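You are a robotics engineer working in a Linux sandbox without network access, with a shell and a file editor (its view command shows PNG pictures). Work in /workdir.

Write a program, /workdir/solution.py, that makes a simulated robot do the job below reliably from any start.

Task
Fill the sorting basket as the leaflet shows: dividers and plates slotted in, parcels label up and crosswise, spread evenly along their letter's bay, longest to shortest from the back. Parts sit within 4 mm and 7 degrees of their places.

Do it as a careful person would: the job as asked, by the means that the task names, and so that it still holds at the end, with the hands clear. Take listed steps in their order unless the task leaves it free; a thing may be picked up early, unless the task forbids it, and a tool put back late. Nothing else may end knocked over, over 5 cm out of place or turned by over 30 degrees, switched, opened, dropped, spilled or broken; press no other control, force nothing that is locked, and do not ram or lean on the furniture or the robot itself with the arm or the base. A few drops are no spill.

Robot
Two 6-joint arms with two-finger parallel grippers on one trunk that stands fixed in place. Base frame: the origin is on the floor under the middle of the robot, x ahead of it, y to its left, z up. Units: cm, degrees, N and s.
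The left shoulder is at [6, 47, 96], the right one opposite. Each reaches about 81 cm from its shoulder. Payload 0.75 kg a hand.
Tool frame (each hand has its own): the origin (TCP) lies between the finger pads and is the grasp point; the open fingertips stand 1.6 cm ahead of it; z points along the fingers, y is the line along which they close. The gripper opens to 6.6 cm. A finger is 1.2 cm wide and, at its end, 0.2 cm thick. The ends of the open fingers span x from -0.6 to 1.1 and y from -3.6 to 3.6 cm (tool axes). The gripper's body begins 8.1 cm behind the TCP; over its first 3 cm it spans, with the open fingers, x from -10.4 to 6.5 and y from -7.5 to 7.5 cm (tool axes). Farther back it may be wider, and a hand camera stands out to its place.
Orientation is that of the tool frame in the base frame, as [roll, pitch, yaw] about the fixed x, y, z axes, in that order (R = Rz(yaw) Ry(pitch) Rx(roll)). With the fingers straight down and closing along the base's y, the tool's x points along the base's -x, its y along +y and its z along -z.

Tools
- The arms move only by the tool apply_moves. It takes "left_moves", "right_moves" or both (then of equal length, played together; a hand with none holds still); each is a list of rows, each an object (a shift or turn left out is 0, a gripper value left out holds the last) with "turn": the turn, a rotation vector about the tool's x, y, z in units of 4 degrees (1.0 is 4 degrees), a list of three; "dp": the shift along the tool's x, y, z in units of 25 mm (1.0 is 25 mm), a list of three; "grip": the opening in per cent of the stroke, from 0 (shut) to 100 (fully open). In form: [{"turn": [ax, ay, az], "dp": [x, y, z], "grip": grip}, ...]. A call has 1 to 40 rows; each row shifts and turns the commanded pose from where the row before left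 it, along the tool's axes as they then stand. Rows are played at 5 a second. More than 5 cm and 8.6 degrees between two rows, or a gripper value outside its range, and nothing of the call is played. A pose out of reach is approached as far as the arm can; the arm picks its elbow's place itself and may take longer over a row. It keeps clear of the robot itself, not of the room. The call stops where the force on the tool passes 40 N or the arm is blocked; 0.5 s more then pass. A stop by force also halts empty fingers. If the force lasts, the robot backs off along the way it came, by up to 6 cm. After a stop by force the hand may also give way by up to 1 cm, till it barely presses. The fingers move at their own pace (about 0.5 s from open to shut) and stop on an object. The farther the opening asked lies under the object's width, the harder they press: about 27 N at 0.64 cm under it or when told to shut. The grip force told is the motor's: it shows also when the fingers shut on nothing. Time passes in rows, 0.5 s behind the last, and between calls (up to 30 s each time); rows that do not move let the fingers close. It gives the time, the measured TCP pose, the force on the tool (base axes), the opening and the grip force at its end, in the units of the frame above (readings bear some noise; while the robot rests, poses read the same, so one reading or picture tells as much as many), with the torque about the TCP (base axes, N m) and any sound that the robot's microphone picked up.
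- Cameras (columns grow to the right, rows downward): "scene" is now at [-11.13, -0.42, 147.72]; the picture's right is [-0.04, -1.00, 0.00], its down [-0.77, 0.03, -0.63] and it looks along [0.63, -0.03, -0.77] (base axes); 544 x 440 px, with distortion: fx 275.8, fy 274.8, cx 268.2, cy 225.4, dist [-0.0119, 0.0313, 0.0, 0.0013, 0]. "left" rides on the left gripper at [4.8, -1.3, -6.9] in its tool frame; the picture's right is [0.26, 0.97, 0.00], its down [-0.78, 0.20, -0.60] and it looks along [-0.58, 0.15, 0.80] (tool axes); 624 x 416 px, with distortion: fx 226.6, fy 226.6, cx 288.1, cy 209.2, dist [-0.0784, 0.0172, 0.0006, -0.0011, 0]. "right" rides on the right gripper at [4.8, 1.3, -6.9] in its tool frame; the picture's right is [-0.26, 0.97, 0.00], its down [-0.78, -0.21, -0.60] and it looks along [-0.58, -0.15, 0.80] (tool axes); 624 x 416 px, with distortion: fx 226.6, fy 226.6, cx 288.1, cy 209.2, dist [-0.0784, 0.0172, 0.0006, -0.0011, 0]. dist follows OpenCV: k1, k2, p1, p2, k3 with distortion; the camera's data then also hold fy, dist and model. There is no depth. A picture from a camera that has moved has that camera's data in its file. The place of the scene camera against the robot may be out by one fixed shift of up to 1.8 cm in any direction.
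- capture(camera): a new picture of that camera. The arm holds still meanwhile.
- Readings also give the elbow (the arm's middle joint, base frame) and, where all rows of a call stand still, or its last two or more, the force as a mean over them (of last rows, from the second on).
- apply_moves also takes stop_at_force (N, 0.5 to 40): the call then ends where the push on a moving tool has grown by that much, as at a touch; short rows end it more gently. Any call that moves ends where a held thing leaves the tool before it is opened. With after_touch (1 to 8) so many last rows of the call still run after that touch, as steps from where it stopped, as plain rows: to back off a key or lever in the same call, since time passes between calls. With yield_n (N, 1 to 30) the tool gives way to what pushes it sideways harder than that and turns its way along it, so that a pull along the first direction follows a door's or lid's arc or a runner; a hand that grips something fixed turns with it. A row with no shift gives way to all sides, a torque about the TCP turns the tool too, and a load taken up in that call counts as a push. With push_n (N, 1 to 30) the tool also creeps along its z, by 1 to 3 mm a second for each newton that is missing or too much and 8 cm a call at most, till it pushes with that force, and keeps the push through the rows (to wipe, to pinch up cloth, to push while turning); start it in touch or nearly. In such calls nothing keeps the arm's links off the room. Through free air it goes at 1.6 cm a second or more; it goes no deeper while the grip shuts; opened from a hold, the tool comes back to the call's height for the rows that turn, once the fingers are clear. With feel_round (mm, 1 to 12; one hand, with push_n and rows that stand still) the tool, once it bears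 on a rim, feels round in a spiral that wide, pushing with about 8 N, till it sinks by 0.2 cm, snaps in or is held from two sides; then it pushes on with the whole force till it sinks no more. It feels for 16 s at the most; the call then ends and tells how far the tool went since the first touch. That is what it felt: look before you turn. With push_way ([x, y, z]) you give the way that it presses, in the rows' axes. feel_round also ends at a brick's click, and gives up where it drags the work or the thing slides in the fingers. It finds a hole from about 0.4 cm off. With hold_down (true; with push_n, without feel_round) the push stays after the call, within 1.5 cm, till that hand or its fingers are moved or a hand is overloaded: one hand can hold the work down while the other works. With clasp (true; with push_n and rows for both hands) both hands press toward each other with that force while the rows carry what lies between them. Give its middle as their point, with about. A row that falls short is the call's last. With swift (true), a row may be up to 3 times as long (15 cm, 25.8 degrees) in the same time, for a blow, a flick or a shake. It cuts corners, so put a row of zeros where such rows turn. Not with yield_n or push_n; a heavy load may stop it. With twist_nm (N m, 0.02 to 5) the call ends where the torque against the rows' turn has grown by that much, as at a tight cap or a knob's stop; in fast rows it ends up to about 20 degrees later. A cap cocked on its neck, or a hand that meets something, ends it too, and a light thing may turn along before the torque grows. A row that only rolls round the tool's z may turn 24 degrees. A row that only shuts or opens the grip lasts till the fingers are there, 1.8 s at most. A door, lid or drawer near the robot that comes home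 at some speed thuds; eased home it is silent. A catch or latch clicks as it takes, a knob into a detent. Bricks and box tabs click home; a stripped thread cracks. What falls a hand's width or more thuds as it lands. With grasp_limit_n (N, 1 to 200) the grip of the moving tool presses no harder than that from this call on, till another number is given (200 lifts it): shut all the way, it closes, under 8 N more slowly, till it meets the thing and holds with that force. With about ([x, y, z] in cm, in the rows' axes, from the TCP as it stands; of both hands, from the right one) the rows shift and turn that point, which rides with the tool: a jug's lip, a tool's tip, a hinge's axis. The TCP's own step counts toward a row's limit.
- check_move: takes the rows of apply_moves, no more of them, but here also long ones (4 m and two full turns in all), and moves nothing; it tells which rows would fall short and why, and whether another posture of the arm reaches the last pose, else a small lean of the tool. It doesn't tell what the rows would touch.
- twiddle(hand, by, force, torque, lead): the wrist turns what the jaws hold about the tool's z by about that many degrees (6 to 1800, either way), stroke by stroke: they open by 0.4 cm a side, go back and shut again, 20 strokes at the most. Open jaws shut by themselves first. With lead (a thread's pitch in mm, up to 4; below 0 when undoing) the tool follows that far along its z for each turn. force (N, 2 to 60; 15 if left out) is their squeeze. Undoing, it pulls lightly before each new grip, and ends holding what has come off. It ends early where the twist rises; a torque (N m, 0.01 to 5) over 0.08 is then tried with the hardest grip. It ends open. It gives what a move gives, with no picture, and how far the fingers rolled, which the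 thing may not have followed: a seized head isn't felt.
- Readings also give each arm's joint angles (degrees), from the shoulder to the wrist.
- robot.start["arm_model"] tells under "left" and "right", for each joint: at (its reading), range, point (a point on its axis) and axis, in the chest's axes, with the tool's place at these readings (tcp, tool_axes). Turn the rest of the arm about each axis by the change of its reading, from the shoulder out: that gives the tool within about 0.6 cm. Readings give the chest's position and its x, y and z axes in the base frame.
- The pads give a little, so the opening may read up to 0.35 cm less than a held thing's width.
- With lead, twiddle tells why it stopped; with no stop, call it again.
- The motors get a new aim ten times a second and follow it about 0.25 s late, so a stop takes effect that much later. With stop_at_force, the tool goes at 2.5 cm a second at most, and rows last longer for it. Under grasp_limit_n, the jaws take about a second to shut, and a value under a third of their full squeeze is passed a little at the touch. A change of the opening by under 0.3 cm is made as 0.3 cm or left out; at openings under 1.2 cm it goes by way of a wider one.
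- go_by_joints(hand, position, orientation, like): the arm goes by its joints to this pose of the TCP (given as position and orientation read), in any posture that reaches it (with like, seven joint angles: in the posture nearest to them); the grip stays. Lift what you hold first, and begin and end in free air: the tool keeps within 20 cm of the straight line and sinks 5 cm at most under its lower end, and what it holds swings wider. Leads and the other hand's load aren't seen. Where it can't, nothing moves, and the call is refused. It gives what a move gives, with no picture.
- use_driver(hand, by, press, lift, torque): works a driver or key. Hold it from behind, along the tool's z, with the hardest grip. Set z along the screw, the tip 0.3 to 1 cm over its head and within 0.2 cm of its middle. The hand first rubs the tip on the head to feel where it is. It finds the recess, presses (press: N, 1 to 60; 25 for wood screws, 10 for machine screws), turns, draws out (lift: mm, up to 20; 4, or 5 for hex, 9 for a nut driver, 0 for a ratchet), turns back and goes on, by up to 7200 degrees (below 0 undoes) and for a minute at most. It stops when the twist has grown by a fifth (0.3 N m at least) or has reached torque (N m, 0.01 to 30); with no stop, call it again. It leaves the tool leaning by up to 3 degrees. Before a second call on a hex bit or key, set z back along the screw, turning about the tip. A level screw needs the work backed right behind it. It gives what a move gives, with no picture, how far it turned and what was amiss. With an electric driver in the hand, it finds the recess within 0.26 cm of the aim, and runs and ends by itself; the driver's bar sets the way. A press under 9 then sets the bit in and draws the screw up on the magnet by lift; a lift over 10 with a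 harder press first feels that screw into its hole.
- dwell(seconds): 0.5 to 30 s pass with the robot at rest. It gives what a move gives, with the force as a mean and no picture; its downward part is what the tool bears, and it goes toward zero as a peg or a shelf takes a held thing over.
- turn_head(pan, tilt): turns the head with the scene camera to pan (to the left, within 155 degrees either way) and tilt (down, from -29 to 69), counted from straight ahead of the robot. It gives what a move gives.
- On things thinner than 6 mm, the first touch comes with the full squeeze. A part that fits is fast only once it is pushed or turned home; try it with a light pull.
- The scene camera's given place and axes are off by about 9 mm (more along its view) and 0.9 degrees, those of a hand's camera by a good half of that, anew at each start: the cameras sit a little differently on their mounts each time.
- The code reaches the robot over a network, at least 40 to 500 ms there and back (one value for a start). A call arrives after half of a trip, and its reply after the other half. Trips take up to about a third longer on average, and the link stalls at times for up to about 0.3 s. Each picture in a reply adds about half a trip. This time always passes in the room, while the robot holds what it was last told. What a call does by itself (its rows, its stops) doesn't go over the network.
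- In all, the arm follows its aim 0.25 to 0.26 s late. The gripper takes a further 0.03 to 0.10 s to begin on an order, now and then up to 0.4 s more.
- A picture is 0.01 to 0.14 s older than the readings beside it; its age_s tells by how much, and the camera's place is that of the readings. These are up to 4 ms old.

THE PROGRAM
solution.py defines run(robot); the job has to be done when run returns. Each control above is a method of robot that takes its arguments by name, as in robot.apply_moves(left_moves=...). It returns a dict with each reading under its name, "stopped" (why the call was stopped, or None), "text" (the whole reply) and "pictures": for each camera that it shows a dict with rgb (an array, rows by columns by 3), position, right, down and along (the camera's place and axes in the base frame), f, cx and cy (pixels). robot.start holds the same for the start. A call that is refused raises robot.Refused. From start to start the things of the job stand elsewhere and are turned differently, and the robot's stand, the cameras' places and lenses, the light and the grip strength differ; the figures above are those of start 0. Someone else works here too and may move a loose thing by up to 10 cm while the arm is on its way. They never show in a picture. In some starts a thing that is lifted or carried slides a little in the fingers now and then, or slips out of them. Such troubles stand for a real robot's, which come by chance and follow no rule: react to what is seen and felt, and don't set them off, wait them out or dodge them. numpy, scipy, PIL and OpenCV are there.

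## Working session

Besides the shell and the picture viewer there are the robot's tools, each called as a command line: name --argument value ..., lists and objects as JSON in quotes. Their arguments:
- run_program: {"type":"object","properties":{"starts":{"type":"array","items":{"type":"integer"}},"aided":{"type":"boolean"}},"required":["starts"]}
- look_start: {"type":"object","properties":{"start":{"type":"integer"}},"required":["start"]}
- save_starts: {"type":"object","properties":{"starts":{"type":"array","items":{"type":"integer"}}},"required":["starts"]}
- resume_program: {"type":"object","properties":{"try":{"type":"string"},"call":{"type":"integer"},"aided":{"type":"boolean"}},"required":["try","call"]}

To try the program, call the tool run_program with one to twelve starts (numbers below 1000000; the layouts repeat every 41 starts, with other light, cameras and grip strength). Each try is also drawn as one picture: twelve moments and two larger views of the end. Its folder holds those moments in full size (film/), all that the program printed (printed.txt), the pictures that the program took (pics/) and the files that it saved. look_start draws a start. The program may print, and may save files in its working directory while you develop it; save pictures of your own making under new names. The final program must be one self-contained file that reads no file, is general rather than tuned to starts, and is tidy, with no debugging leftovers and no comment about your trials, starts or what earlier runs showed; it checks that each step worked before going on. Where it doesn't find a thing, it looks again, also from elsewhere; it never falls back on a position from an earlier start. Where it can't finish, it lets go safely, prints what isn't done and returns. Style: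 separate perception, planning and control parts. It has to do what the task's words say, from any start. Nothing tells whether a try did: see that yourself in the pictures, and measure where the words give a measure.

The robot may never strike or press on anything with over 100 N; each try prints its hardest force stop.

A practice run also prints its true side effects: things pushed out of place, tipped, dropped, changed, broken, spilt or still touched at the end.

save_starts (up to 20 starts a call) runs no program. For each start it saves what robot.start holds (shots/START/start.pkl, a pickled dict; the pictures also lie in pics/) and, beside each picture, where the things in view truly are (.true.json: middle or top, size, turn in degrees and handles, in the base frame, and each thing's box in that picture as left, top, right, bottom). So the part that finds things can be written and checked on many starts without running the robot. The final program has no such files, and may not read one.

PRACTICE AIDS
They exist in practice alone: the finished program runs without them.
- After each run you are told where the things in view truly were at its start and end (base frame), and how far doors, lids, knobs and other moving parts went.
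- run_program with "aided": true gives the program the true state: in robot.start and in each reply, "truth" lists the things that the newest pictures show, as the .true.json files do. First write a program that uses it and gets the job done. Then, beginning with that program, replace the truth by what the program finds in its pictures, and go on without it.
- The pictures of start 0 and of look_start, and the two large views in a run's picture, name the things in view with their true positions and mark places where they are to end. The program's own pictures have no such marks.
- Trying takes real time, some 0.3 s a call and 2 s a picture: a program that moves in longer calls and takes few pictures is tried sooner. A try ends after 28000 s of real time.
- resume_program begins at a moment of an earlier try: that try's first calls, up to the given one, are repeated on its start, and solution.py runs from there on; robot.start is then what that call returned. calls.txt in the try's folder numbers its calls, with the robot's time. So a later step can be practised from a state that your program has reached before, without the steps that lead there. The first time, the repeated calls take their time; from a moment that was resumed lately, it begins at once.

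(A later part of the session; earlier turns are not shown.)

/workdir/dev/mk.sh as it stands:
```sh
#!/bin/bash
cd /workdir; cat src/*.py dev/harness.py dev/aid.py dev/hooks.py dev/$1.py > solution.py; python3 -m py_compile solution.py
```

```bash
cd /workdir && cat src/60_arm.py src/62_rig.py; cat dev/hooks.py | head -80
```

```text
# ======================================================================================================================
# Control: one arm
# ======================================================================================================================

class Slack:
    """Learns how far each joint rests from its command: it sags under weight and trails by its friction."""

    # For each joint: a constant part, a part for each kg cm of weight, the trail, and the trail for each kg cm.
    TYPICAL = np.array([(0, 0, 0.12, 0), (0, 0.0095, 0.1, 0.006), (0, 0.009, 0.4, 0), (0, 0.04, 0.2, 0),
                        (0, 0.03, 0.2, 0), (0, 0, 0.2, 0)])
    SPREAD = np.array([(0.05, 0, 0.1, 0), (0.2, 0.002, 0.2, 0.002), (0.2, 0.004, 0.2, 0.002), (0.1, 0.02, 0.1, 0.01),
                       (0.15, 0.02, 0.1, 0.01), (0.05, 0, 0.1, 0)])
    SCATTER = np.array([0.13, 0.2, 0.3, 0.2, 0.22, 0.22])

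    def __init__(self, hand):
        self.hand = hand
        self.weights, self.doubt = self.TYPICAL.copy(), None
        self.distrust()

    def distrust(self):
        """Makes it as quick to learn as at first."""
        self.doubt = np.array([np.diag(row ** 2) for row in self.SPREAD])

    def _terms(self, joints, direction):
        moment = gravity_moments(self.hand, joints)
        return np.stack([np.ones_like(moment), moment, -direction + 0 * moment, -direction * abs(moment)], axis=-1)

    def predict(self, joints, direction=0.0):
        """Reading minus command, for joints that move in these directions; 0 stands for a joint that stays."""
        return (self._terms(joints, direction) * self.weights).sum(axis=-1)

    def learn(self, joints, direction, seen):
        scatter = self.SCATTER.copy()
        scatter[1:3] *= max(72 / (joints[2] - 11), 1.0)  # shoulder and elbow land less surely in a stretched arm
        for joint, terms in enumerate(self._terms(joints, direction)):
            if direction[joint]:
                self.doubt[joint, 0, 0] += 0.02 ** 2
                spread = self.doubt[joint] @ terms
                gain = spread / (terms @ spread + scatter[joint] ** 2)
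                self.weights[joint] += gain * np.clip(seen[joint] - terms @ self.weights[joint], -0.8, 0.8)
                self.doubt[joint] -= np.outer(gain, spread)


def play(robot, commands, **options):
    """Plays joint commands as rows, given for one arm or for both."""
    rows = {arm.hand + "_moves": arm.rows(mine) for arm, mine in commands.items()}
    count = max(map(len, rows.values()))
    rows = {name: mine + [{"dp": [0, 0, 0]}] * (count - len(mine)) for name, mine in rows.items()}
    for first in range(0, count, 40):
        reply = robot.apply_moves(**{name: mine[first:first + 40] for name, mine in rows.items()}, **options)
        for arm, mine in commands.items():
            arm.read(reply)
            arm.command = arm.at_ease if reply["stopped"] else mine[-1]
        if reply["stopped"]:
            raise Trouble(f"a move was stopped: {reply['stopped']}")


class Arm:
    """Moves one arm to true tool poses, making up for its errors, sag and friction."""

    def __init__(self, robot, hand, calibration):
        self.robot, self.hand, self.calibration = robot, hand, calibration
        self.slack = Slack(hand)
        self.reading = self.opening = self.force = None
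        self.read(robot.start)
        self.command = self.at_ease

    def read(self, reply):
        self.reading = solve_joints(self.hand, read_tool(reply, self.hand), np.inf)
        self.opening, self.force = reply[self.hand + "_width"], np.linalg.norm(reply[self.hand + "_wrist_force"])

    @property
    def at_ease(self):
        """The command under which the arm stays where it is and presses on nothing."""
        return self.reading - self.slack.predict(self.reading)

    @property
    def model(self):
        return self.calibration.models[self.hand]

    @property
    def joints(self):
        return self.model.joints(self.reading)

    @property
    def tool(self):
        return self.model.tool(self.reading)

    def rows(self, commands):
        poses = tool_pose(self.hand, np.vstack([self.command, commands]))
        stops = [poses[0], *np.concatenate([blend(a, b, 4.9, 8.5) for a, b in zip(poses, poses[1:])])]
        steps = [to_vector(inverse(a) @ b) for a, b in zip(stops, stops[1:])]
        return [{"dp": (step[:3] / 2.5).tolist(), "turn": (step[3:] / 4).tolist()} for step in steps]

    def commands_under_load(self, motions):
        """Commands that take the tool along with these motions of the room, keeping the lead that a load needs."""
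        path = solve_joints(self.hand, motions @ self.tool)
        if np.isnan(path).any():
            raise Trouble(f"the {self.hand} arm cannot reach there")
        return self.command + self.model.reading(path) - self.reading

    def relax(self):
        play(self.robot, {self: [self.at_ease]})

    def follow(self, path, speed=4.0, free=True, **options):
        """Runs along a path of true joint angles at up to this many cm a row. In free air it learns its slack."""
        start = self.reading
        path = np.vstack([start, self.model.reading(np.atleast_2d(path))])
        reach = np.r_[0, np.cumsum(np.linalg.norm(np.diff(path, axis=0) * JOINT_LEVER, axis=1) + 1e-9)]
        easing = [speed / 2] if reach[-1] > speed else []
        steps = easing + [speed] * int(np.ceil(max(reach[-1] / speed - 1, 0))) + easing + [speed / 4]
        stations = np.cumsum(steps) / sum(steps) * reach[-1]
        aims = np.column_stack([np.interp(stations, reach, column) for column in path.T])
        direction, reached, directions = np.zeros(6), start, []
        for aim in aims:
            moves = (abs(aim - reached) > 0.1) | ((aim - reached) * direction > 0)
            direction, reached = np.where(moves, np.sign(aim - reached), direction), np.where(moves, aim, reached)
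            directions.append(direction)
        play(self.robot, {self: aims - self.slack.predict(aims, np.array(directions))}, **options)
        if free:
            if not alike(*tool_pose(self.hand, np.array([self.reading, aims[-1]])), 1.3 if self.force > 10 else 3.0, 7):
                self.relax()
                raise Trouble(f"something is in the way of the {self.hand} arm")
            last_stretch = aims[-1] - np.vstack([start, aims])[-4:][0]
            self.slack.learn(self.reading, direction * (last_stretch * direction > 0.7), self.reading - self.command)

    def through(self, poses, speed=2.0, **options):
        """Moves the tool through those of the poses that it can reach."""
        path = solve_joints(self.hand, np.asarray(poses))
        path = path[~np.isnan(path).any(axis=1)]
        if not len(path):
            raise Trouble(f"the {self.hand} arm cannot reach there")
        self.follow(path, speed, **options)

    def line(self, goal, speed=2.0, **options):
        self.through(blend(self.tool, goal), speed, **options)

    def sinks(self, poses, lag):
        """Takes the tool slowly down through poses. Tells whether it ends less than the lag over the last of them."""
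        self.through([*blend(self.tool, poses[0]), *poses[1:]], 0.75, free=False)
        return (self.tool - poses[-1])[2, 3] < lag

    def draw_up(self, height):
        """Raises the tool in steps so short that it cannot pull hard. Tells whether it got that high."""
        start = self.tool
        while (risen := (self.tool - start)[2, 3]) < height:
            self.line(shift(z=risen + 1.3) @ start, 0.9, free=False)
            if (self.tool - start)[2, 3] < risen + 0.4:
                self.relax()
                return False
        return True

    def settle(self, goal, tolerance, point=(0, 0, 0), tries=8, free=True):
        """Corrects the pose until a point of the tool is within the tolerances (x, y, z and the turns about them).

        Every command lands with some scatter, so only the joints that are worth it are moved.
        """
        def error(reading):
            tool = self.model.tool(reading)
            place = apply(goal, [point])[0] - apply(tool, [point])[0]
            return np.r_[place, to_vector(goal @ inverse(tool))[3:]] / tolerance

        choices = [np.array(choice, bool) for choice in itertools.product((0, 1), repeat=6)][1:]
        for _ in range(tries):
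            wrong = error(self.reading)
            if max(np.hypot(*wrong[:2]), *abs(wrong[2:])) < 1:
                return
            effect = np.column_stack([(wrong - error(self.reading + 0.1 * axis)) / 0.1 for axis in np.eye(6)])
            scatter = ((effect * Slack.SCATTER) ** 2).sum(axis=0)
            steps = np.zeros((len(choices), 6))
            for step, choice in zip(steps, choices):
                part = effect[:, choice]
                step[choice] = np.linalg.solve(part.T @ part + 0.1 * np.eye(choice.sum()), part.T @ wrong)
            step = steps[np.argmin(((steps @ effect.T - wrong) ** 2).sum(axis=1) + 0.5 * (steps != 0) @ scatter)]
            before, direction = self.reading, np.sign(step)
            play(self.robot, {self: [before + step - self.slack.predict(before, direction)]})
            if free:
                self.slack.learn(self.reading, direction, self.reading - self.command)

    def grip(self, opening, limit=200.0):
        """Opens or shuts the fingers, pressing with no more than the limit."""
        row = {"grip": float(np.clip(100 * opening / FULL_OPENING, 0, 100))}
        self.read(self.robot.apply_moves(**{self.hand + "_moves": [row]}, grasp_limit_n=limit))


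# ======================================================================================================================
# Control: both arms in the known world
# ======================================================================================================================

@dataclass
class Held:
    part: Part
    grip: np.ndarray  # the tool's pose in the part's frame
    width: float
    origin: np.ndarray  # the pose from which the part was taken

    def __post_init__(self):
        self.first_grip = self.grip

    @property
    def final_grip(self):
        """The grip once the part is in place. A slot swings a plate back a little about the line between the fingers."""
        give = 0.0 if self.part.kind != "plate" else 10.0 if self.width > 1 else 3.0
        swing = to_vector(inverse(self.grip) @ self.first_grip)[4]
        return self.grip @ shift(*PAD) @ turn("y", np.clip(swing, -give, give)) @ shift(*-PAD)


class Rig:
    """Takes the hands where they are wanted, one at a time, with the other arm out of the way."""

    PARKING = {hand: solve_joints(hand, shift(31, 46 * SIDE[hand], 108) @ turn("y", 180)) for hand in HANDS}

    def __init__(self, robot):
        self.robot = robot
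        self.calibration = Calibration(robot.start)
        self.arms = {hand: Arm(robot, hand, self.calibration) for hand in HANDS}
        self.held = dict.fromkeys(HANDS)
        self.world = None

    def holder(self):
        return next((hand for hand in HANDS if self.held[hand]), None)

    def points(self, hand):
        """Points on the gripper and on what it holds, in the tool frame."""
        points, held = gripper_points(hand, self.arms[hand].opening), self.held[hand]
        return np.vstack([points, held_points(held.part, held.grip)]) if held else points

    def obstacles(self, hand):
        obstacles, rival = Obstacles(self.world), other(hand)
        arm, held = self.arms[rival], self.held[rival]
        if not self.parked(rival):
            to_tool = inverse(arm.tool)
            obstacles.airborne.append(lambda p: gripper_distance(rival, apply(to_tool, p), arm.opening, arm.opening))
            if held:
                half = held.part.size / 2
                obstacles.airborne.append(lambda p: box_distance(apply(held.grip @ to_tool, p), -half, half))
        return obstacles

    def parked(self, hand):
        return travel(self.arms[hand].joints, self.PARKING[hand]) < 9

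    def speed(self, hand):
        return 3.0 if self.held[hand] else 4.5

    def route(self, hand, joints):
        arm = self.arms[hand]
        arm.follow(plan_route(self.obstacles(hand), hand, arm.joints, joints, self.points(hand)), self.speed(hand))

    def park(self, *hands):
        for hand in sorted(hands, key=lambda hand: -self.arms[hand].tool[2, 3]):
            if not self.parked(hand):
                self.route(hand, self.PARKING[hand])

    def go(self, hand, tool):
        self.park(other(hand))
        self.route(hand, solve_joints(hand, tool))

    def open(self, hand, opening=FULL_OPENING):
        if abs(self.arms[hand].opening - opening) > 0.2:
            self.arms[hand].grip(opening)

    def viewpoints(self, hand, target, distances, lowest=0.0):
        obstacles = self.obstacles(hand) if self.held[other(hand)] else Obstacles(self.world)
        return find_viewpoints(obstacles, hand, self.arms[hand].model.mount, np.asarray(target, float), distances,
                               self.points(hand), lowest)

    def go_to_view(self, hand, viewpoints, costs):
        """Goes to the cheapest viewpoint to which the arm has a route. Tells whether there is one."""
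        arm = self.arms[hand]
        for best in np.argsort(costs + 0.02 * travel(viewpoints.joints, arm.joints))[:min(np.isfinite(costs).sum(), 4)]:
            if not self.held[other(hand)]:
                self.park(other(hand))
            try:
                route = plan_route(self.obstacles(hand), hand, arm.joints, viewpoints.joints[best], self.points(hand))
            except Trouble:
                continue
            arm.follow(route, self.speed(hand))
            return True
        return False



# ---- dev: logging hooks
_run=run
def hook(cls,name,before=None,after=None):
    f=getattr(cls,name)
    def g(self,*a,**k):
        if before: before(self,*a,**k)
        r=f(self,*a,**k)
        if after: after(self,r,*a,**k)
        return r
    setattr(cls,name,g)
def run(robot):
    S=Spy(robot);J=Job(S);S.rig=rig=J.rig;S.G=None;S.eyes=J.eyes
    def tag(t): S.tag=t
    def stamp(): return 't=%.0f real %.0f call %d v%d'%(S.t,time.time()-T0,S.calls,S.n)
    def rel(p): w=rig.world;return to_vector(inverse(w.target(p))@w.poses[p])[[0,1,2,5]] if p in w.poses else None
    def terr(p,pose):
        if S.G is None or not S.truth: return ''
        return truth_error(S,p,pose)
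    def found(s,r):
        if 'sorting basket' in S.truth: S.b0=S.truth['sorting basket']['centre'][:2];S.G=gauge(rig.world.home,S.b0)
        LOG('home',rig.world.home[:2,3],yaw_of(rig.world.home),stamp())
    if 'sorting basket' in S.truth: S.b0=S.truth['sorting basket']['centre'][:2]
    hook(Eyes,'find_basket',lambda s:tag('cal'),found)
    def surveyed(s,r):
        w=rig.world;LOG('survey',stamp(),'missing',[p.name for p in s.missing()])
        if S.G is not None:
            for p,q in w.poses.items():
                t=truth_for(S,p,q)
                if t and np.linalg.norm((S.G@true_pose(t)-q)[:3,3])>.35: LOG('   ',p.name,truth_error(S,p,q,False))
    hook(Eyes,'survey',lambda s:tag('survey'),surveyed)
    hook(Eyes,'search',lambda s,p,n:(tag('search '+p.name),LOG('  SEARCH',p.name,n,stamp())),lambda s,r,p,n:LOG('  SEARCHED',r and to_vector(rig.world.poses[p]),r and terr(p,rig.world.poses[p]),stamp()))
    def c0(s,p,h): tag('confirm '+p.name);S.old=rig.world.poses[p]
    hook(Eyes,'confirm',c0,lambda s,r,p,h:LOG('  v%d confirm'%(S.n-1),*(('moved %.2f %.0f'%difference(S.old,rig.world.poses[p]),terr(p,rig.world.poses[p])) if p in rig.world.poses else ('GONE',))))
    def g0(s,h,looker=None): tag(('offer ' if looker not in (None,h) else 'grip ')+rig.held[h].part.name);S.old=rig.held[h].grip
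    hook(Eyes,'check_grip',g0,lambda s,r,h,looker=None:LOG('  v%d %s'%(S.n-1,'offer' if looker not in (None,h) else 'grip'),'unseen' if S.old is rig.held[h].grip else 'moved %.2f %.0f'%difference(inverse(S.old),inverse(rig.held[h].grip)),terr(rig.held[h].part,rig.arms[h].tool@inverse(rig.held[h].grip))))
    def m0(s,p,v=None): tag('result '+p.name);S.n0=S.n
    hook(Eyes,'measure',m0,lambda s,r,p,v=None:LOG('  v%d RESULT'%(S.n-1),p.name,'+%d'%(S.n-S.n0),rel(p),terr(p,rig.world.poses[p]) if p in rig.world.poses else ''))
    def t0(s,v=None,**k): S.oldb=rig.world.basket
    def t1(s,r,v,**k):
        d=to_vector(inverse(S.oldb)@rig.world.basket)[[0,1,5]]
        if not r or abs(d[:2]).max()>.15 or S.tag=='slide': LOG('    basket',d if r else 'unseen', rig.world.basket[:2,3]-rig.world.home[:2,3],'%.2f'%yaw_of(inverse(rig.world.home)@rig.world.basket))
    hook(Eyes,'track_basket',t0,t1)
    def t2(s,r): LOG('    both',to_vector(inverse(S.oldb)@rig.world.basket)[[0,1,5]],'at',to_vector(inverse(rig.world.home)@rig.world.basket)[[0,1,5]],'lead',[((tool_pose(h,a.command)-tool_pose(h,a.at_ease))[:3,3]).round(1).tolist() for h,a in rig.arms.items()],[round(a.opening,2) for a in rig.arms.values()])
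    hook(Eyes,'track_basket_by_both',t0,t2)
    hook(Handler,'drag',lambda s,p,r:LOG(' drag',describe(r)))
    hook(Eyes,'relocate_basket',lambda s:(tag('relocate'),LOG('  RELOCATE',stamp())))
    hook(Handler,'pick',lambda s,p,r:LOG(' pick',describe(r)))
    hook(Handler,'put',lambda s,r:LOG(' put',describe(r)))
    hook(Handler,'hand_over',lambda s,g,r:LOG(' pass',describe(r)))
    hook(Handler,'_shut_on',None,lambda s,r,h,held:r or LOG('  MISS',held.width,rig.arms[h].opening))
    hook(Handler,'slide_basket',lambda s,g,t:(tag('slide'),LOG('slide to',g[:2,3]-rig.world.home[:2,3],stamp())))
    hook(SlotSearch,'failed_at',lambda s,f:LOG('  peck failed',to_vector(f)))
    hook(Arm,'sinks',None,lambda s,r,P,lag:LOG('    sinks',len(P),bool(r),(s.tool-P[-1])[:3,3],'F',np.array(S.reply[s.hand+'_wrist_force']),'w',s.opening))
    hook(Handler,'_insert',lambda s,r,e,*a:LOG('  tilt',e.tilt))
    def ins(s,r,h,looker,seat): LOG('  seated' if r else '  NOT SEATED',to_vector(inverse(seat)@rig.arms[h].tool@inverse(rig.held[h].final_grip)),looker)
    hook(Handler,'_is_seated',None,ins)
    hook(Eyes,'watch',None,lambda s,r,h:r or LOG('  NO WATCH'))
    def traced(robot,commands,_play=play,**o):
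        try: _play(robot,commands,**o)
        finally:
            with open('trace.txt','a') as t:
                for a,c in commands.items():
                    e=to_vector(tool_pose(a.hand,a.reading))[:3]-to_vector(tool_pose(a.hand,np.array(c[-1])-a.reading+a.at_ease*0+a.reading+a.slack.predict(a.reading)))[:3]
                    print('   ',a.hand,'cmd',np.array(c[-1]).round(1),'read-cmd',(a.reading-c[-1]).round(1),'lag',e,'F',np.array(S.reply[a.hand+'_wrist_force']),'J',S.reply[a.hand+'_joint angles'],file=t)
    globals()['play']=traced
    hook(Job,'bring',lambda s,p:LOG(p.name,stamp()))
    hook(Job,'review',lambda s:LOG('review',stamp()))
    def bo(s): LOG('  TROUBLE',stamp(),traceback.format_exc()[-400:] if 'Trouble' not in traceback.format_exc()[-300:] else '')
    hook(Handler,'back_off',bo)
    def attempt(self,action,*a,_f=Job.attempt):
        def wrapped(*a):
            try: action(*a)
            except Exception as e:
                LOG('  EXC',repr(e)[:300] if isinstance(e,(Trouble,NoWay)) else traceback.format_exc()[-900:]);raise
        return _f(self,wrapped,*a)
    Job.attempt=attempt
    try: experiment(J,S)
    except Exception: LOG(traceback.format_exc()[-2500:])
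    LOG('end',stamp(),'drags',sum(J.drags.values()));tag('end');J.eyes.overview()
```

```bash
cd /workdir && dev/mk.sh e10 && rm -rf src_025 && cp -r src src_025
```

```text
(no output)
```

run_program --starts '[1,5,8,21,11,14]' --aided true

```text
start 1: the program ran to its end; ended at 1332 s after 631 calls; force stops 0; side effects: none; picture: runs/025_start1/film.png
truly, at the start (base frame, cm): basket divider middle [45.0, -45.0, 79.7], turned -90.0 degrees; basket divider middle [45.0, -50.2, 79.7], turned -90.0 degrees; blue letter plate middle [50.0, -36.5, 78.5], turned -90.0 degrees; green letter plate middle [59.0, -36.5, 78.5], turned -90.0 degrees; yellow letter plate middle [54.5, -36.5, 78.5], turned -90.0 degrees; thick parcel middle [49.0, 28.5, 77.8], turned -84.0 degrees; flat parcel middle [40.5, -37.0, 76.7], turned -98.0 degrees; roll parcel middle [31.5, 17.5, 77.0], turned -78.0 degrees; tiny parcel middle [58.0, 17.0, 76.7], turned -100.0 degrees; long parcel middle [31.5, 28.5, 77.3], turned -95.0 degrees; short parcel middle [49.2, 17.8, 77.1], turned -86.0 degrees; slim parcel middle [40.1, 26.6, 76.8], turned -63.0 degrees; wide parcel middle [31.5, -37.0, 77.1], turned -83.0 degrees; square parcel middle [40.3, 18.5, 77.4], turned -94.0 degrees; stubby parcel middle [58.1, 25.0, 77.2], turned -81.0 degrees; sorting basket middle [46.2, -9.0, 82.2], turned -90.0 degrees
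truly, at the end (base frame, cm): basket divider middle [46.0, -3.5, 80.1], turned -90.0 degrees; basket divider middle [46.1, -14.7, 80.1], turned -90.0 degrees; blue letter plate middle [61.3, 2.0, 89.8], turned -90.0 degrees; green letter plate middle [61.2, -9.2, 89.8], turned -90.0 degrees; yellow letter plate middle [61.1, -20.4, 89.8], turned -90.0 degrees; thick parcel middle [55.0, 2.1, 78.2], turned -91.0 degrees; flat parcel middle [47.8, 2.1, 77.1], turned -91.0 degrees; roll parcel middle [41.8, 2.0, 77.4], turned -91.0 degrees; tiny parcel middle [36.6, 2.2, 77.1], turned -91.0 degrees; long parcel middle [54.0, -9.3, 77.7], turned -91.0 degrees; short parcel middle [46.1, -9.1, 77.5], turned -91.0 degrees; slim parcel middle [38.1, -9.0, 77.2], turned -90.0 degrees; wide parcel middle [54.0, -20.5, 77.5], turned -92.0 degrees; square parcel middle [45.8, -20.3, 77.8], turned -90.0 degrees; stubby parcel middle [37.9, -20.1, 77.6], turned -90.0 degrees
truly, parts that move: right drawer of the table slides from 0 (shut) to 310 (open) mm: 0 at the start, 0 to 0 on the way, 0 at the end; left drawer of the table slides from 0 (shut) to 310 (open) mm: 0 at the start, 0 to 0 on the way, 0 at the end
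The basket is filled as the leaflet shows.

start 5: the program ran to its end; ended at 1406 s after 793 calls; force stops 0; side effects: none; picture: runs/025_start5/film.png
truly, at the start (base frame, cm): basket divider middle [50.0, -40.0, 79.7], turned -90.0 degrees; basket divider middle [50.0, -45.2, 79.7], turned -90.0 degrees; blue letter plate middle [55.0, -31.5, 78.5], turned -90.0 degrees; green letter plate middle [64.0, -31.5, 78.5], turned -90.0 degrees; yellow letter plate middle [59.5, -31.5, 78.5], turned -90.0 degrees; thick parcel middle [52.8, 36.2, 77.8], turned 81.0 degrees; flat parcel middle [45.5, -32.0, 76.7], turned -98.0 degrees; roll parcel middle [37.3, 23.7, 77.0], turned -130.0 degrees; tiny parcel middle [63.0, 22.0, 76.7], turned -100.0 degrees; long parcel middle [36.5, 33.5, 77.3], turned -95.0 degrees; short parcel middle [54.2, 22.8, 77.1], turned -86.0 degrees; slim parcel middle [43.4, 33.9, 76.8], turned 16.0 degrees; wide parcel middle [36.5, -32.0, 77.1], turned -83.0 degrees; square parcel middle [45.3, 23.5, 77.4], turned -94.0 degrees; stubby parcel middle [63.9, 31.1, 77.2], turned -145.0 degrees; sorting basket middle [51.2, -4.0, 82.2], turned -90.0 degrees
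truly, at the end (base frame, cm): basket divider middle [51.1, 1.6, 80.1], turned -90.0 degrees; basket divider middle [51.3, -9.6, 80.1], turned -90.0 degrees; blue letter plate middle [66.4, 7.2, 89.9], turned -90.0 degrees; green letter plate middle [66.4, -4.0, 89.9], turned -90.0 degrees; yellow letter plate middle [66.4, -15.2, 89.9], turned -90.0 degrees; thick parcel middle [59.8, 7.1, 78.2], turned -89.0 degrees; flat parcel middle [52.9, 7.0, 77.1], turned -89.0 degrees; roll parcel middle [47.0, 7.1, 77.4], turned -90.0 degrees; tiny parcel middle [41.7, 7.2, 77.1], turned -88.0 degrees; long parcel middle [59.3, -3.9, 77.7], turned -90.0 degrees; short parcel middle [51.2, -3.9, 77.5], turned -90.0 degrees; slim parcel middle [43.4, -4.1, 77.2], turned -90.0 degrees; wide parcel middle [59.4, -15.1, 77.5], turned -89.0 degrees; square parcel middle [51.3, -15.3, 77.8], turned -88.0 degrees; stubby parcel middle [43.2, -15.4, 77.6], turned -91.0 degrees
truly, parts that move: right drawer of the table slides from 0 (shut) to 310 (open) mm: 0 at the start, 0 to 0 on the way, 0 at the end; left drawer of the table slides from 0 (shut) to 310 (open) mm: 0 at the start, 0 to 0 on the way, 0 at the end
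trouble: a move was stopped: stopped in row 7 (left hand): the held thing left the tool; the commanded pose is now the measured one
The basket is filled as the leaflet shows.

start 8: the program ran to its end; ended at 1391 s after 664 calls; force stops 0; side effects: none; picture: runs/025_start8/film.png
truly, at the start (base frame, cm): basket divider middle [45.0, -35.0, 79.7], turned -90.0 degrees; basket divider middle [45.0, -40.2, 79.7], turned -90.0 degrees; blue letter plate middle [50.0, -26.5, 78.5], turned -90.0 degrees; green letter plate middle [59.0, -26.5, 78.5], turned -90.0 degrees; yellow letter plate middle [54.5, -26.5, 78.5], turned -90.0 degrees; thick parcel middle [49.0, 38.5, 77.8], turned -84.0 degrees; flat parcel middle [40.5, -27.0, 76.7], turned -98.0 degrees; roll parcel middle [31.5, 27.5, 77.0], turned -78.0 degrees; tiny parcel middle [56.9, 30.2, 76.7], turned -165.0 degrees; long parcel middle [31.5, 38.5, 77.3], turned -95.0 degrees; short parcel middle [49.2, 27.8, 77.1], turned -86.0 degrees; slim parcel middle [39.9, 36.4, 76.8], turned -107.0 degrees; wide parcel middle [31.5, -27.0, 77.1], turned -83.0 degrees; square parcel middle [40.3, 28.5, 77.4], turned -94.0 degrees; stubby parcel middle [58.2, 39.0, 77.2], turned -75.0 degrees; sorting basket middle [46.2, 1.0, 82.2], turned -90.0 degrees
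truly, at the end (base frame, cm): basket divider middle [46.2, 6.5, 80.1], turned -90.0 degrees; basket divider middle [46.5, -4.7, 80.1], turned -90.0 degrees; blue letter plate middle [61.5, 12.1, 89.8], turned -90.0 degrees; green letter plate middle [61.5, 0.9, 89.8], turned -90.0 degrees; yellow letter plate middle [61.5, -10.3, 89.8], turned -90.0 degrees; thick parcel middle [55.2, 12.0, 78.2], turned -89.0 degrees; flat parcel middle [48.1, 12.2, 77.1], turned -89.0 degrees; roll parcel middle [42.2, 11.9, 77.4], turned -90.0 degrees; tiny parcel middle [36.9, 12.2, 77.1], turned -92.0 degrees; long parcel middle [54.4, 0.8, 77.7], turned -91.0 degrees; short parcel middle [46.3, 0.9, 77.5], turned -90.0 degrees; slim parcel middle [38.6, 0.8, 77.2], turned -90.0 degrees; wide parcel middle [54.5, -10.4, 77.5], turned -91.0 degrees; square parcel middle [46.4, -10.3, 77.8], turned -89.0 degrees; stubby parcel middle [38.3, -10.3, 77.6], turned -88.0 degrees
truly, parts that move: right drawer of the table slides from 0 (shut) to 310 (open) mm: 0 at the start, 0 to 0 on the way, 0 at the end; left drawer of the table slides from 0 (shut) to 310 (open) mm: 0 at the start, 0 to 0 on the way, 0 at the end
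trouble: the fingers missed the flat parcel
The basket is filled as the leaflet shows.

start 21: the program ran to its end; ended at 1147 s after 576 calls; force stops 0; side effects: none; picture: runs/025_start21/film.png
truly, at the start (base frame, cm): basket divider middle [40.0, -40.0, 79.7], turned -90.0 degrees; basket divider middle [40.0, -45.2, 79.7], turned -90.0 degrees; blue letter plate middle [45.0, -31.5, 78.5], turned -90.0 degrees; green letter plate middle [54.0, -31.5, 78.5], turned -90.0 degrees; yellow letter plate middle [49.5, -31.5, 78.5], turned -90.0 degrees; thick parcel middle [44.1, 37.0, 77.8], turned -67.0 degrees; flat parcel middle [35.5, -32.0, 76.7], turned -98.0 degrees; roll parcel middle [26.5, 22.5, 77.0], turned -78.0 degrees; tiny parcel middle [53.0, 22.0, 76.7], turned -100.0 degrees; long parcel middle [26.5, 33.5, 77.3], turned -95.0 degrees; short parcel middle [44.2, 22.8, 77.1], turned -86.0 degrees; slim parcel middle [35.2, 34.5, 76.8], turned -104.0 degrees; wide parcel middle [26.5, -32.0, 77.1], turned -83.0 degrees; square parcel middle [35.3, 23.5, 77.4], turned -94.0 degrees; stubby parcel middle [53.1, 29.4, 77.2], turned -36.0 degrees; sorting basket middle [41.2, -4.0, 82.2], turned -90.0 degrees
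truly, at the end (base frame, cm): basket divider middle [41.2, 1.7, 80.1], turned -90.0 degrees; basket divider middle [41.1, -9.5, 80.1], turned -90.0 degrees; blue letter plate middle [56.4, 7.3, 89.8], turned -90.0 degrees; green letter plate middle [56.4, -3.8, 89.8], turned -90.0 degrees; yellow letter plate middle [56.5, -15.0, 89.8], turned -90.0 degrees; thick parcel middle [49.8, 7.4, 78.2], turned -88.0 degrees; flat parcel middle [42.9, 7.2, 77.1], turned -89.0 degrees; roll parcel middle [36.9, 7.2, 77.4], turned -90.0 degrees; tiny parcel middle [31.7, 7.3, 77.1], turned -91.0 degrees; long parcel middle [49.1, -3.8, 77.7], turned -91.0 degrees; short parcel middle [41.3, -3.9, 77.5], turned -90.0 degrees; slim parcel middle [33.3, -4.0, 77.2], turned -91.0 degrees; wide parcel middle [49.4, -15.0, 77.5], turned -87.0 degrees; square parcel middle [41.2, -15.2, 77.8], turned -89.0 degrees; stubby parcel middle [33.1, -15.1, 77.6], turned -90.0 degrees
trouble: a move was stopped: stopped in row 6 (right hand): the held thing left the tool; the commanded pose is now the measured one
The basket is filled as the leaflet shows.

start 11: the program ran to its end; ended at 1513 s after 713 calls; force stops 0; side effects: none; picture: runs/025_start11/film.png
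truly, at the start (base frame, cm): basket divider middle [45.0, -40.0, 79.7], turned -90.0 degrees; basket divider middle [45.0, -45.2, 79.7], turned -90.0 degrees; blue letter plate middle [50.0, -31.5, 78.5], turned -90.0 degrees; green letter plate middle [59.0, -31.5, 78.5], turned -90.0 degrees; yellow letter plate middle [54.5, -31.5, 78.5], turned -90.0 degrees; thick parcel middle [50.9, 37.1, 77.8], turned 78.0 degrees; flat parcel middle [40.5, -32.0, 76.7], turned -98.0 degrees; roll parcel middle [33.3, 21.2, 77.0], turned -112.0 degrees; tiny parcel middle [54.7, 22.4, 76.7], turned -94.0 degrees; long parcel middle [31.5, 33.5, 77.3], turned -95.0 degrees; short parcel middle [49.7, 27.0, 77.1], turned -90.0 degrees; slim parcel middle [41.3, 32.6, 76.8], turned -60.0 degrees; wide parcel middle [31.5, -32.0, 77.1], turned -83.0 degrees; square parcel middle [40.3, 23.5, 77.4], turned -94.0 degrees; stubby parcel middle [58.2, 34.0, 77.2], turned -75.0 degrees; sorting basket middle [46.2, -4.0, 82.2], turned -90.0 degrees
truly, at the end (base frame, cm): basket divider middle [46.1, 1.5, 80.1], turned -90.0 degrees; basket divider middle [46.5, -9.6, 80.1], turned -90.0 degrees; blue letter plate middle [61.3, 7.2, 89.8], turned -90.0 degrees; green letter plate middle [61.3, -4.0, 89.8], turned -90.0 degrees; yellow letter plate middle [61.3, -15.2, 89.8], turned -90.0 degrees; thick parcel middle [55.0, 7.3, 78.2], turned -89.0 degrees; flat parcel middle [47.9, 7.2, 77.1], turned -89.0 degrees; roll parcel middle [41.9, 6.9, 77.4], turned -90.0 degrees; tiny parcel middle [36.6, 7.2, 77.1], turned -92.0 degrees; long parcel middle [54.1, -4.0, 77.7], turned -90.0 degrees; short parcel middle [46.1, -4.1, 77.5], turned -90.0 degrees; slim parcel middle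 [38.4, -4.2, 77.2], turned -90.0 degrees; wide parcel middle [54.1, -15.2, 77.5], turned -90.0 degrees; square parcel middle [46.2, -15.3, 77.8], turned -89.0 degrees; stubby parcel middle [38.2, -15.3, 77.6], turned -90.0 degrees
truly, parts that move: right drawer of the table slides from 0 (shut) to 310 (open) mm: 0 at the start, 0 to 0 on the way, 0 at the end; left drawer of the table slides from 0 (shut) to 310 (open) mm: 0 at the start, 0 to 0 on the way, 0 at the end
The basket is filled as the leaflet shows.

start 14: the program ran to its end; ended at 1963 s after 1033 calls; force stops 0; side effects: none; picture: runs/025_start14/film.png
truly, at the start (base frame, cm): basket divider middle [50.0, -35.0, 79.7], turned -90.0 degrees; basket divider middle [50.0, -40.2, 79.7], turned -90.0 degrees; blue letter plate middle [55.0, -26.5, 78.5], turned -90.0 degrees; green letter plate middle [64.0, -26.5, 78.5], turned -90.0 degrees; yellow letter plate middle [59.5, -26.5, 78.5], turned -90.0 degrees; thick parcel middle [54.0, 38.5, 77.8], turned -84.0 degrees; flat parcel middle [45.5, -27.0, 76.7], turned -98.0 degrees; roll parcel middle [36.5, 27.5, 77.0], turned -78.0 degrees; tiny parcel middle [63.0, 27.0, 76.7], turned -100.0 degrees; long parcel middle [36.5, 38.5, 77.3], turned -95.0 degrees; short parcel middle [54.2, 27.8, 77.1], turned -86.0 degrees; slim parcel middle [45.2, 39.5, 76.8], turned -104.0 degrees; wide parcel middle [36.5, -27.0, 77.1], turned -83.0 degrees; square parcel middle [45.3, 28.5, 77.4], turned -94.0 degrees; stubby parcel middle [65.6, 35.5, 77.2], turned 95.0 degrees; sorting basket middle [51.2, 1.0, 82.2], turned -90.0 degrees
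truly, at the end (base frame, cm): basket divider middle [51.2, 6.5, 80.1], turned -90.0 degrees; basket divider middle [51.5, -4.7, 80.1], turned -90.0 degrees; blue letter plate middle [66.3, 12.2, 89.8], turned -90.0 degrees; green letter plate middle [66.4, 1.0, 89.8], turned -90.0 degrees; yellow letter plate middle [66.5, -10.3, 89.8], turned -90.0 degrees; thick parcel middle [59.8, 12.1, 78.2], turned -89.0 degrees; flat parcel middle [52.9, 12.2, 77.1], turned -90.0 degrees; roll parcel middle [47.2, 12.1, 77.4], turned -90.0 degrees; tiny parcel middle [41.8, 12.1, 77.1], turned -89.0 degrees; long parcel middle [59.3, 1.0, 77.7], turned -89.0 degrees; short parcel middle [51.3, 1.0, 77.5], turned -89.0 degrees; slim parcel middle [43.3, 0.9, 77.2], turned -90.0 degrees; wide parcel middle [59.2, -10.3, 77.5], turned -90.0 degrees; square parcel middle [51.1, -10.2, 77.8], turned -89.0 degrees; stubby parcel middle [43.3, -10.3, 77.6], turned -90.0 degrees
truly, parts that move: right drawer of the table slides from 0 (shut) to 310 (open) mm: 0 at the start, 0 to 0 on the way, 0 at the end; left drawer of the table slides from 0 (shut) to 310 (open) mm: 0 at the start, 0 to 0 on the way, 0 at the end
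trouble: the fingers missed the square parcel
The basket is filled as the leaflet shows.
```

```bash
cd /workdir; for d in runs/02[45]_start*; do echo "$(basename $d) $(grep -E 'RESULT (left|right) divider' $d/log.txt | sed 's/.*RESULT \(.\).* +\(.\).*truth-est \[ *\([-0-9.]*\) *\([-0-9.]*\).*/\1:\3/' | tr '\n' ' ') seated: $(awk '/divider t=/{f=1} /^plate A/{f=0} f&&/seated/{printf "%s%s ",$2,$3}' $d/log.txt) pecks $(grep -c 'peck failed' $d/log.txt) $(tail -1 $d/log.txt)"; done; for s in 5 21; do grep -B3 -A7 "STOP" runs/025_start$s/log.txt | grep -v "EXC\|TROUBLE\|^$" | cut -c1-170; done
```

```text
024_start1 l:-0.07 r:-0.12  seated: [-0.040.03 [-0.11-0.02  pecks 1 slim parcel t=890 real 912 call 419 v102
024_start13 l:0.11 r:0.08 l:0.07 r:0.09 l:0.27 r:0.1  seated: [-0.070.14 [-0.140.05  pecks 2 end t=1565 real 1597 call 810 v206 drags 4
024_start16 l:-0.08 r:-0.05 l:-0.22 r:-0.04 l:-0.23   v160 RESULT right divider +2 None  r:-0.1 l:-0.16   v175 RESULT right divider +2 None  l:-0.28  seated: [0.05 [-0.080.05  pecks 2 end t=1472 real 1649 call 765 v210 drags 0
024_start21 l:0.14 r:0.01  seated: [-0.030.12 [-0.110.02  pecks 0 thick parcel t=444 real 571 call 220 v53
024_start3 l:-0.06 l:0.4 r:0.28 l:0.39 r:0.23 l:0.39 r:0.31 l:0.35 r:0.32  seated: [0.03  pecks 0 end t=1830 real 1796 call 883 v219 drags 5
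024_start5  seated:  pecks 0 home [51.15 -3.83] -0.064224748217686 t=106 real 75 call 35 v14
024_start8  seated:  pecks 0 home [45.91  1.08] 0.0803718075727611 t=109 real 75 call 34 v14
024_start9 l:0.22 r:-0.2 l:-0.22 r:-0.18 l:-0.37 r:-0.3  seated: [0.12 [-0.230.04  pecks 0 end t=1566 real 1583 call 734 v199 drags 1
025_start1 l:-0.11 r:0.03 l:0.05 r:0.06 l:-0.05 r:-0.  seated: [-0.130.03 [0.04  pecks 0 end t=1331 real 1302 call 630 v155 drags 0
025_start11 l:-0.1 r:0.3 l:0.18 r:0.24 l:0.24 r:0.27  seated: [-0.010.06 [0.22  pecks 0 end t=1512 real 1500 call 712 v174 drags 3
025_start14 l:-0.12 r:0.14 l:0.28 r:0.25 l:0.37 r:0.25 l:0.36 r:0.3 l:0.34 r:0.28 l:0.35 r:0.19  seated: [-0.040.12 [0.07  pecks 0 end t=1962 real 1894 call 1032 v285 drags 13
025_start21 l:-0.09 r:-0.21 l:-0.23 r:-0.18  seated: [-0.190.05 [-0.080.12  pecks 0 end t=1146 real 1134 call 575 v133 drags 3
025_start5 l:-0.2 r:0.04 l:-0.11 r:-0.01 l:0.03 r:-0.03  seated: [-0.140.08 [-0.120.03  pecks 0 end t=1405 real 1418 call 792 v198 drags 4
025_start8 l:-0.12 r:0.13 l:0. r:0.06 l:0.13 r:0.08  seated: [-0.20.23 [0.09  pecks 0 end t=1391 real 1389 call 663 v184 drags 0
tiny parcel t=668 real 735 call 351 v83
 pick left axis y pad [1.4 0.  0.4] lean 10 tip 7 at [62.89 22.21 76.7 ]
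  v83 confirm moved 0.06 1 truth-est [ 0.02 -0.01 -0.01] yaw -1 tilt 0 (est tilt 0)
  STOP 359 stopped in row 7 (left hand): the held thing left the tool; the commanded pose is now the measured one
  RELOCATE t=691 real 750 call 363 v84
  SEARCH tiny parcel [62.35 22.23 82.73] t=701 real 756 call 367 v86
  SEARCHED [  62.56   21.45   76.7     0.04    0.04 -106.4 ] truth-est [ 0.   -0.07  0.  ] yaw -1 tilt 0 (est tilt 0) t=712 real 765 call 373 v89
 pick left axis y pad [1.4 0.  0.4] lean 10 tip 7 at [62.56 21.45 76.7 ]
wide parcel t=806 real 863 call 401 v91
 pick right axis y pad [-0.7  0.   0.4] lean 0 tip 7 at [ 26.09 -32.06  77.09]
  v91 confirm moved 0.06 0 truth-est [ 0.03 -0.05  0.02] yaw -0 tilt 0 (est tilt 0)
  STOP 409 stopped in row 6 (right hand): the held thing left the tool; the commanded pose is now the measured one
  RELOCATE t=832 real 878 call 412 v92
  SEARCH wide parcel [ 25.85 -31.82  80.37] t=843 real 885 call 416 v94
  SEARCHED [ 25.78 -31.97  77.1    0.    -0.   -83.38] truth-est [-0.11 -0.09  0.  ] yaw -0 tilt 0 (est tilt 0) t=858 real 895 call 423 v97
 pick right axis y pad [0.  0.  0.4] lean 0 tip 7 at [ 25.78 -31.97  77.1 ]
```

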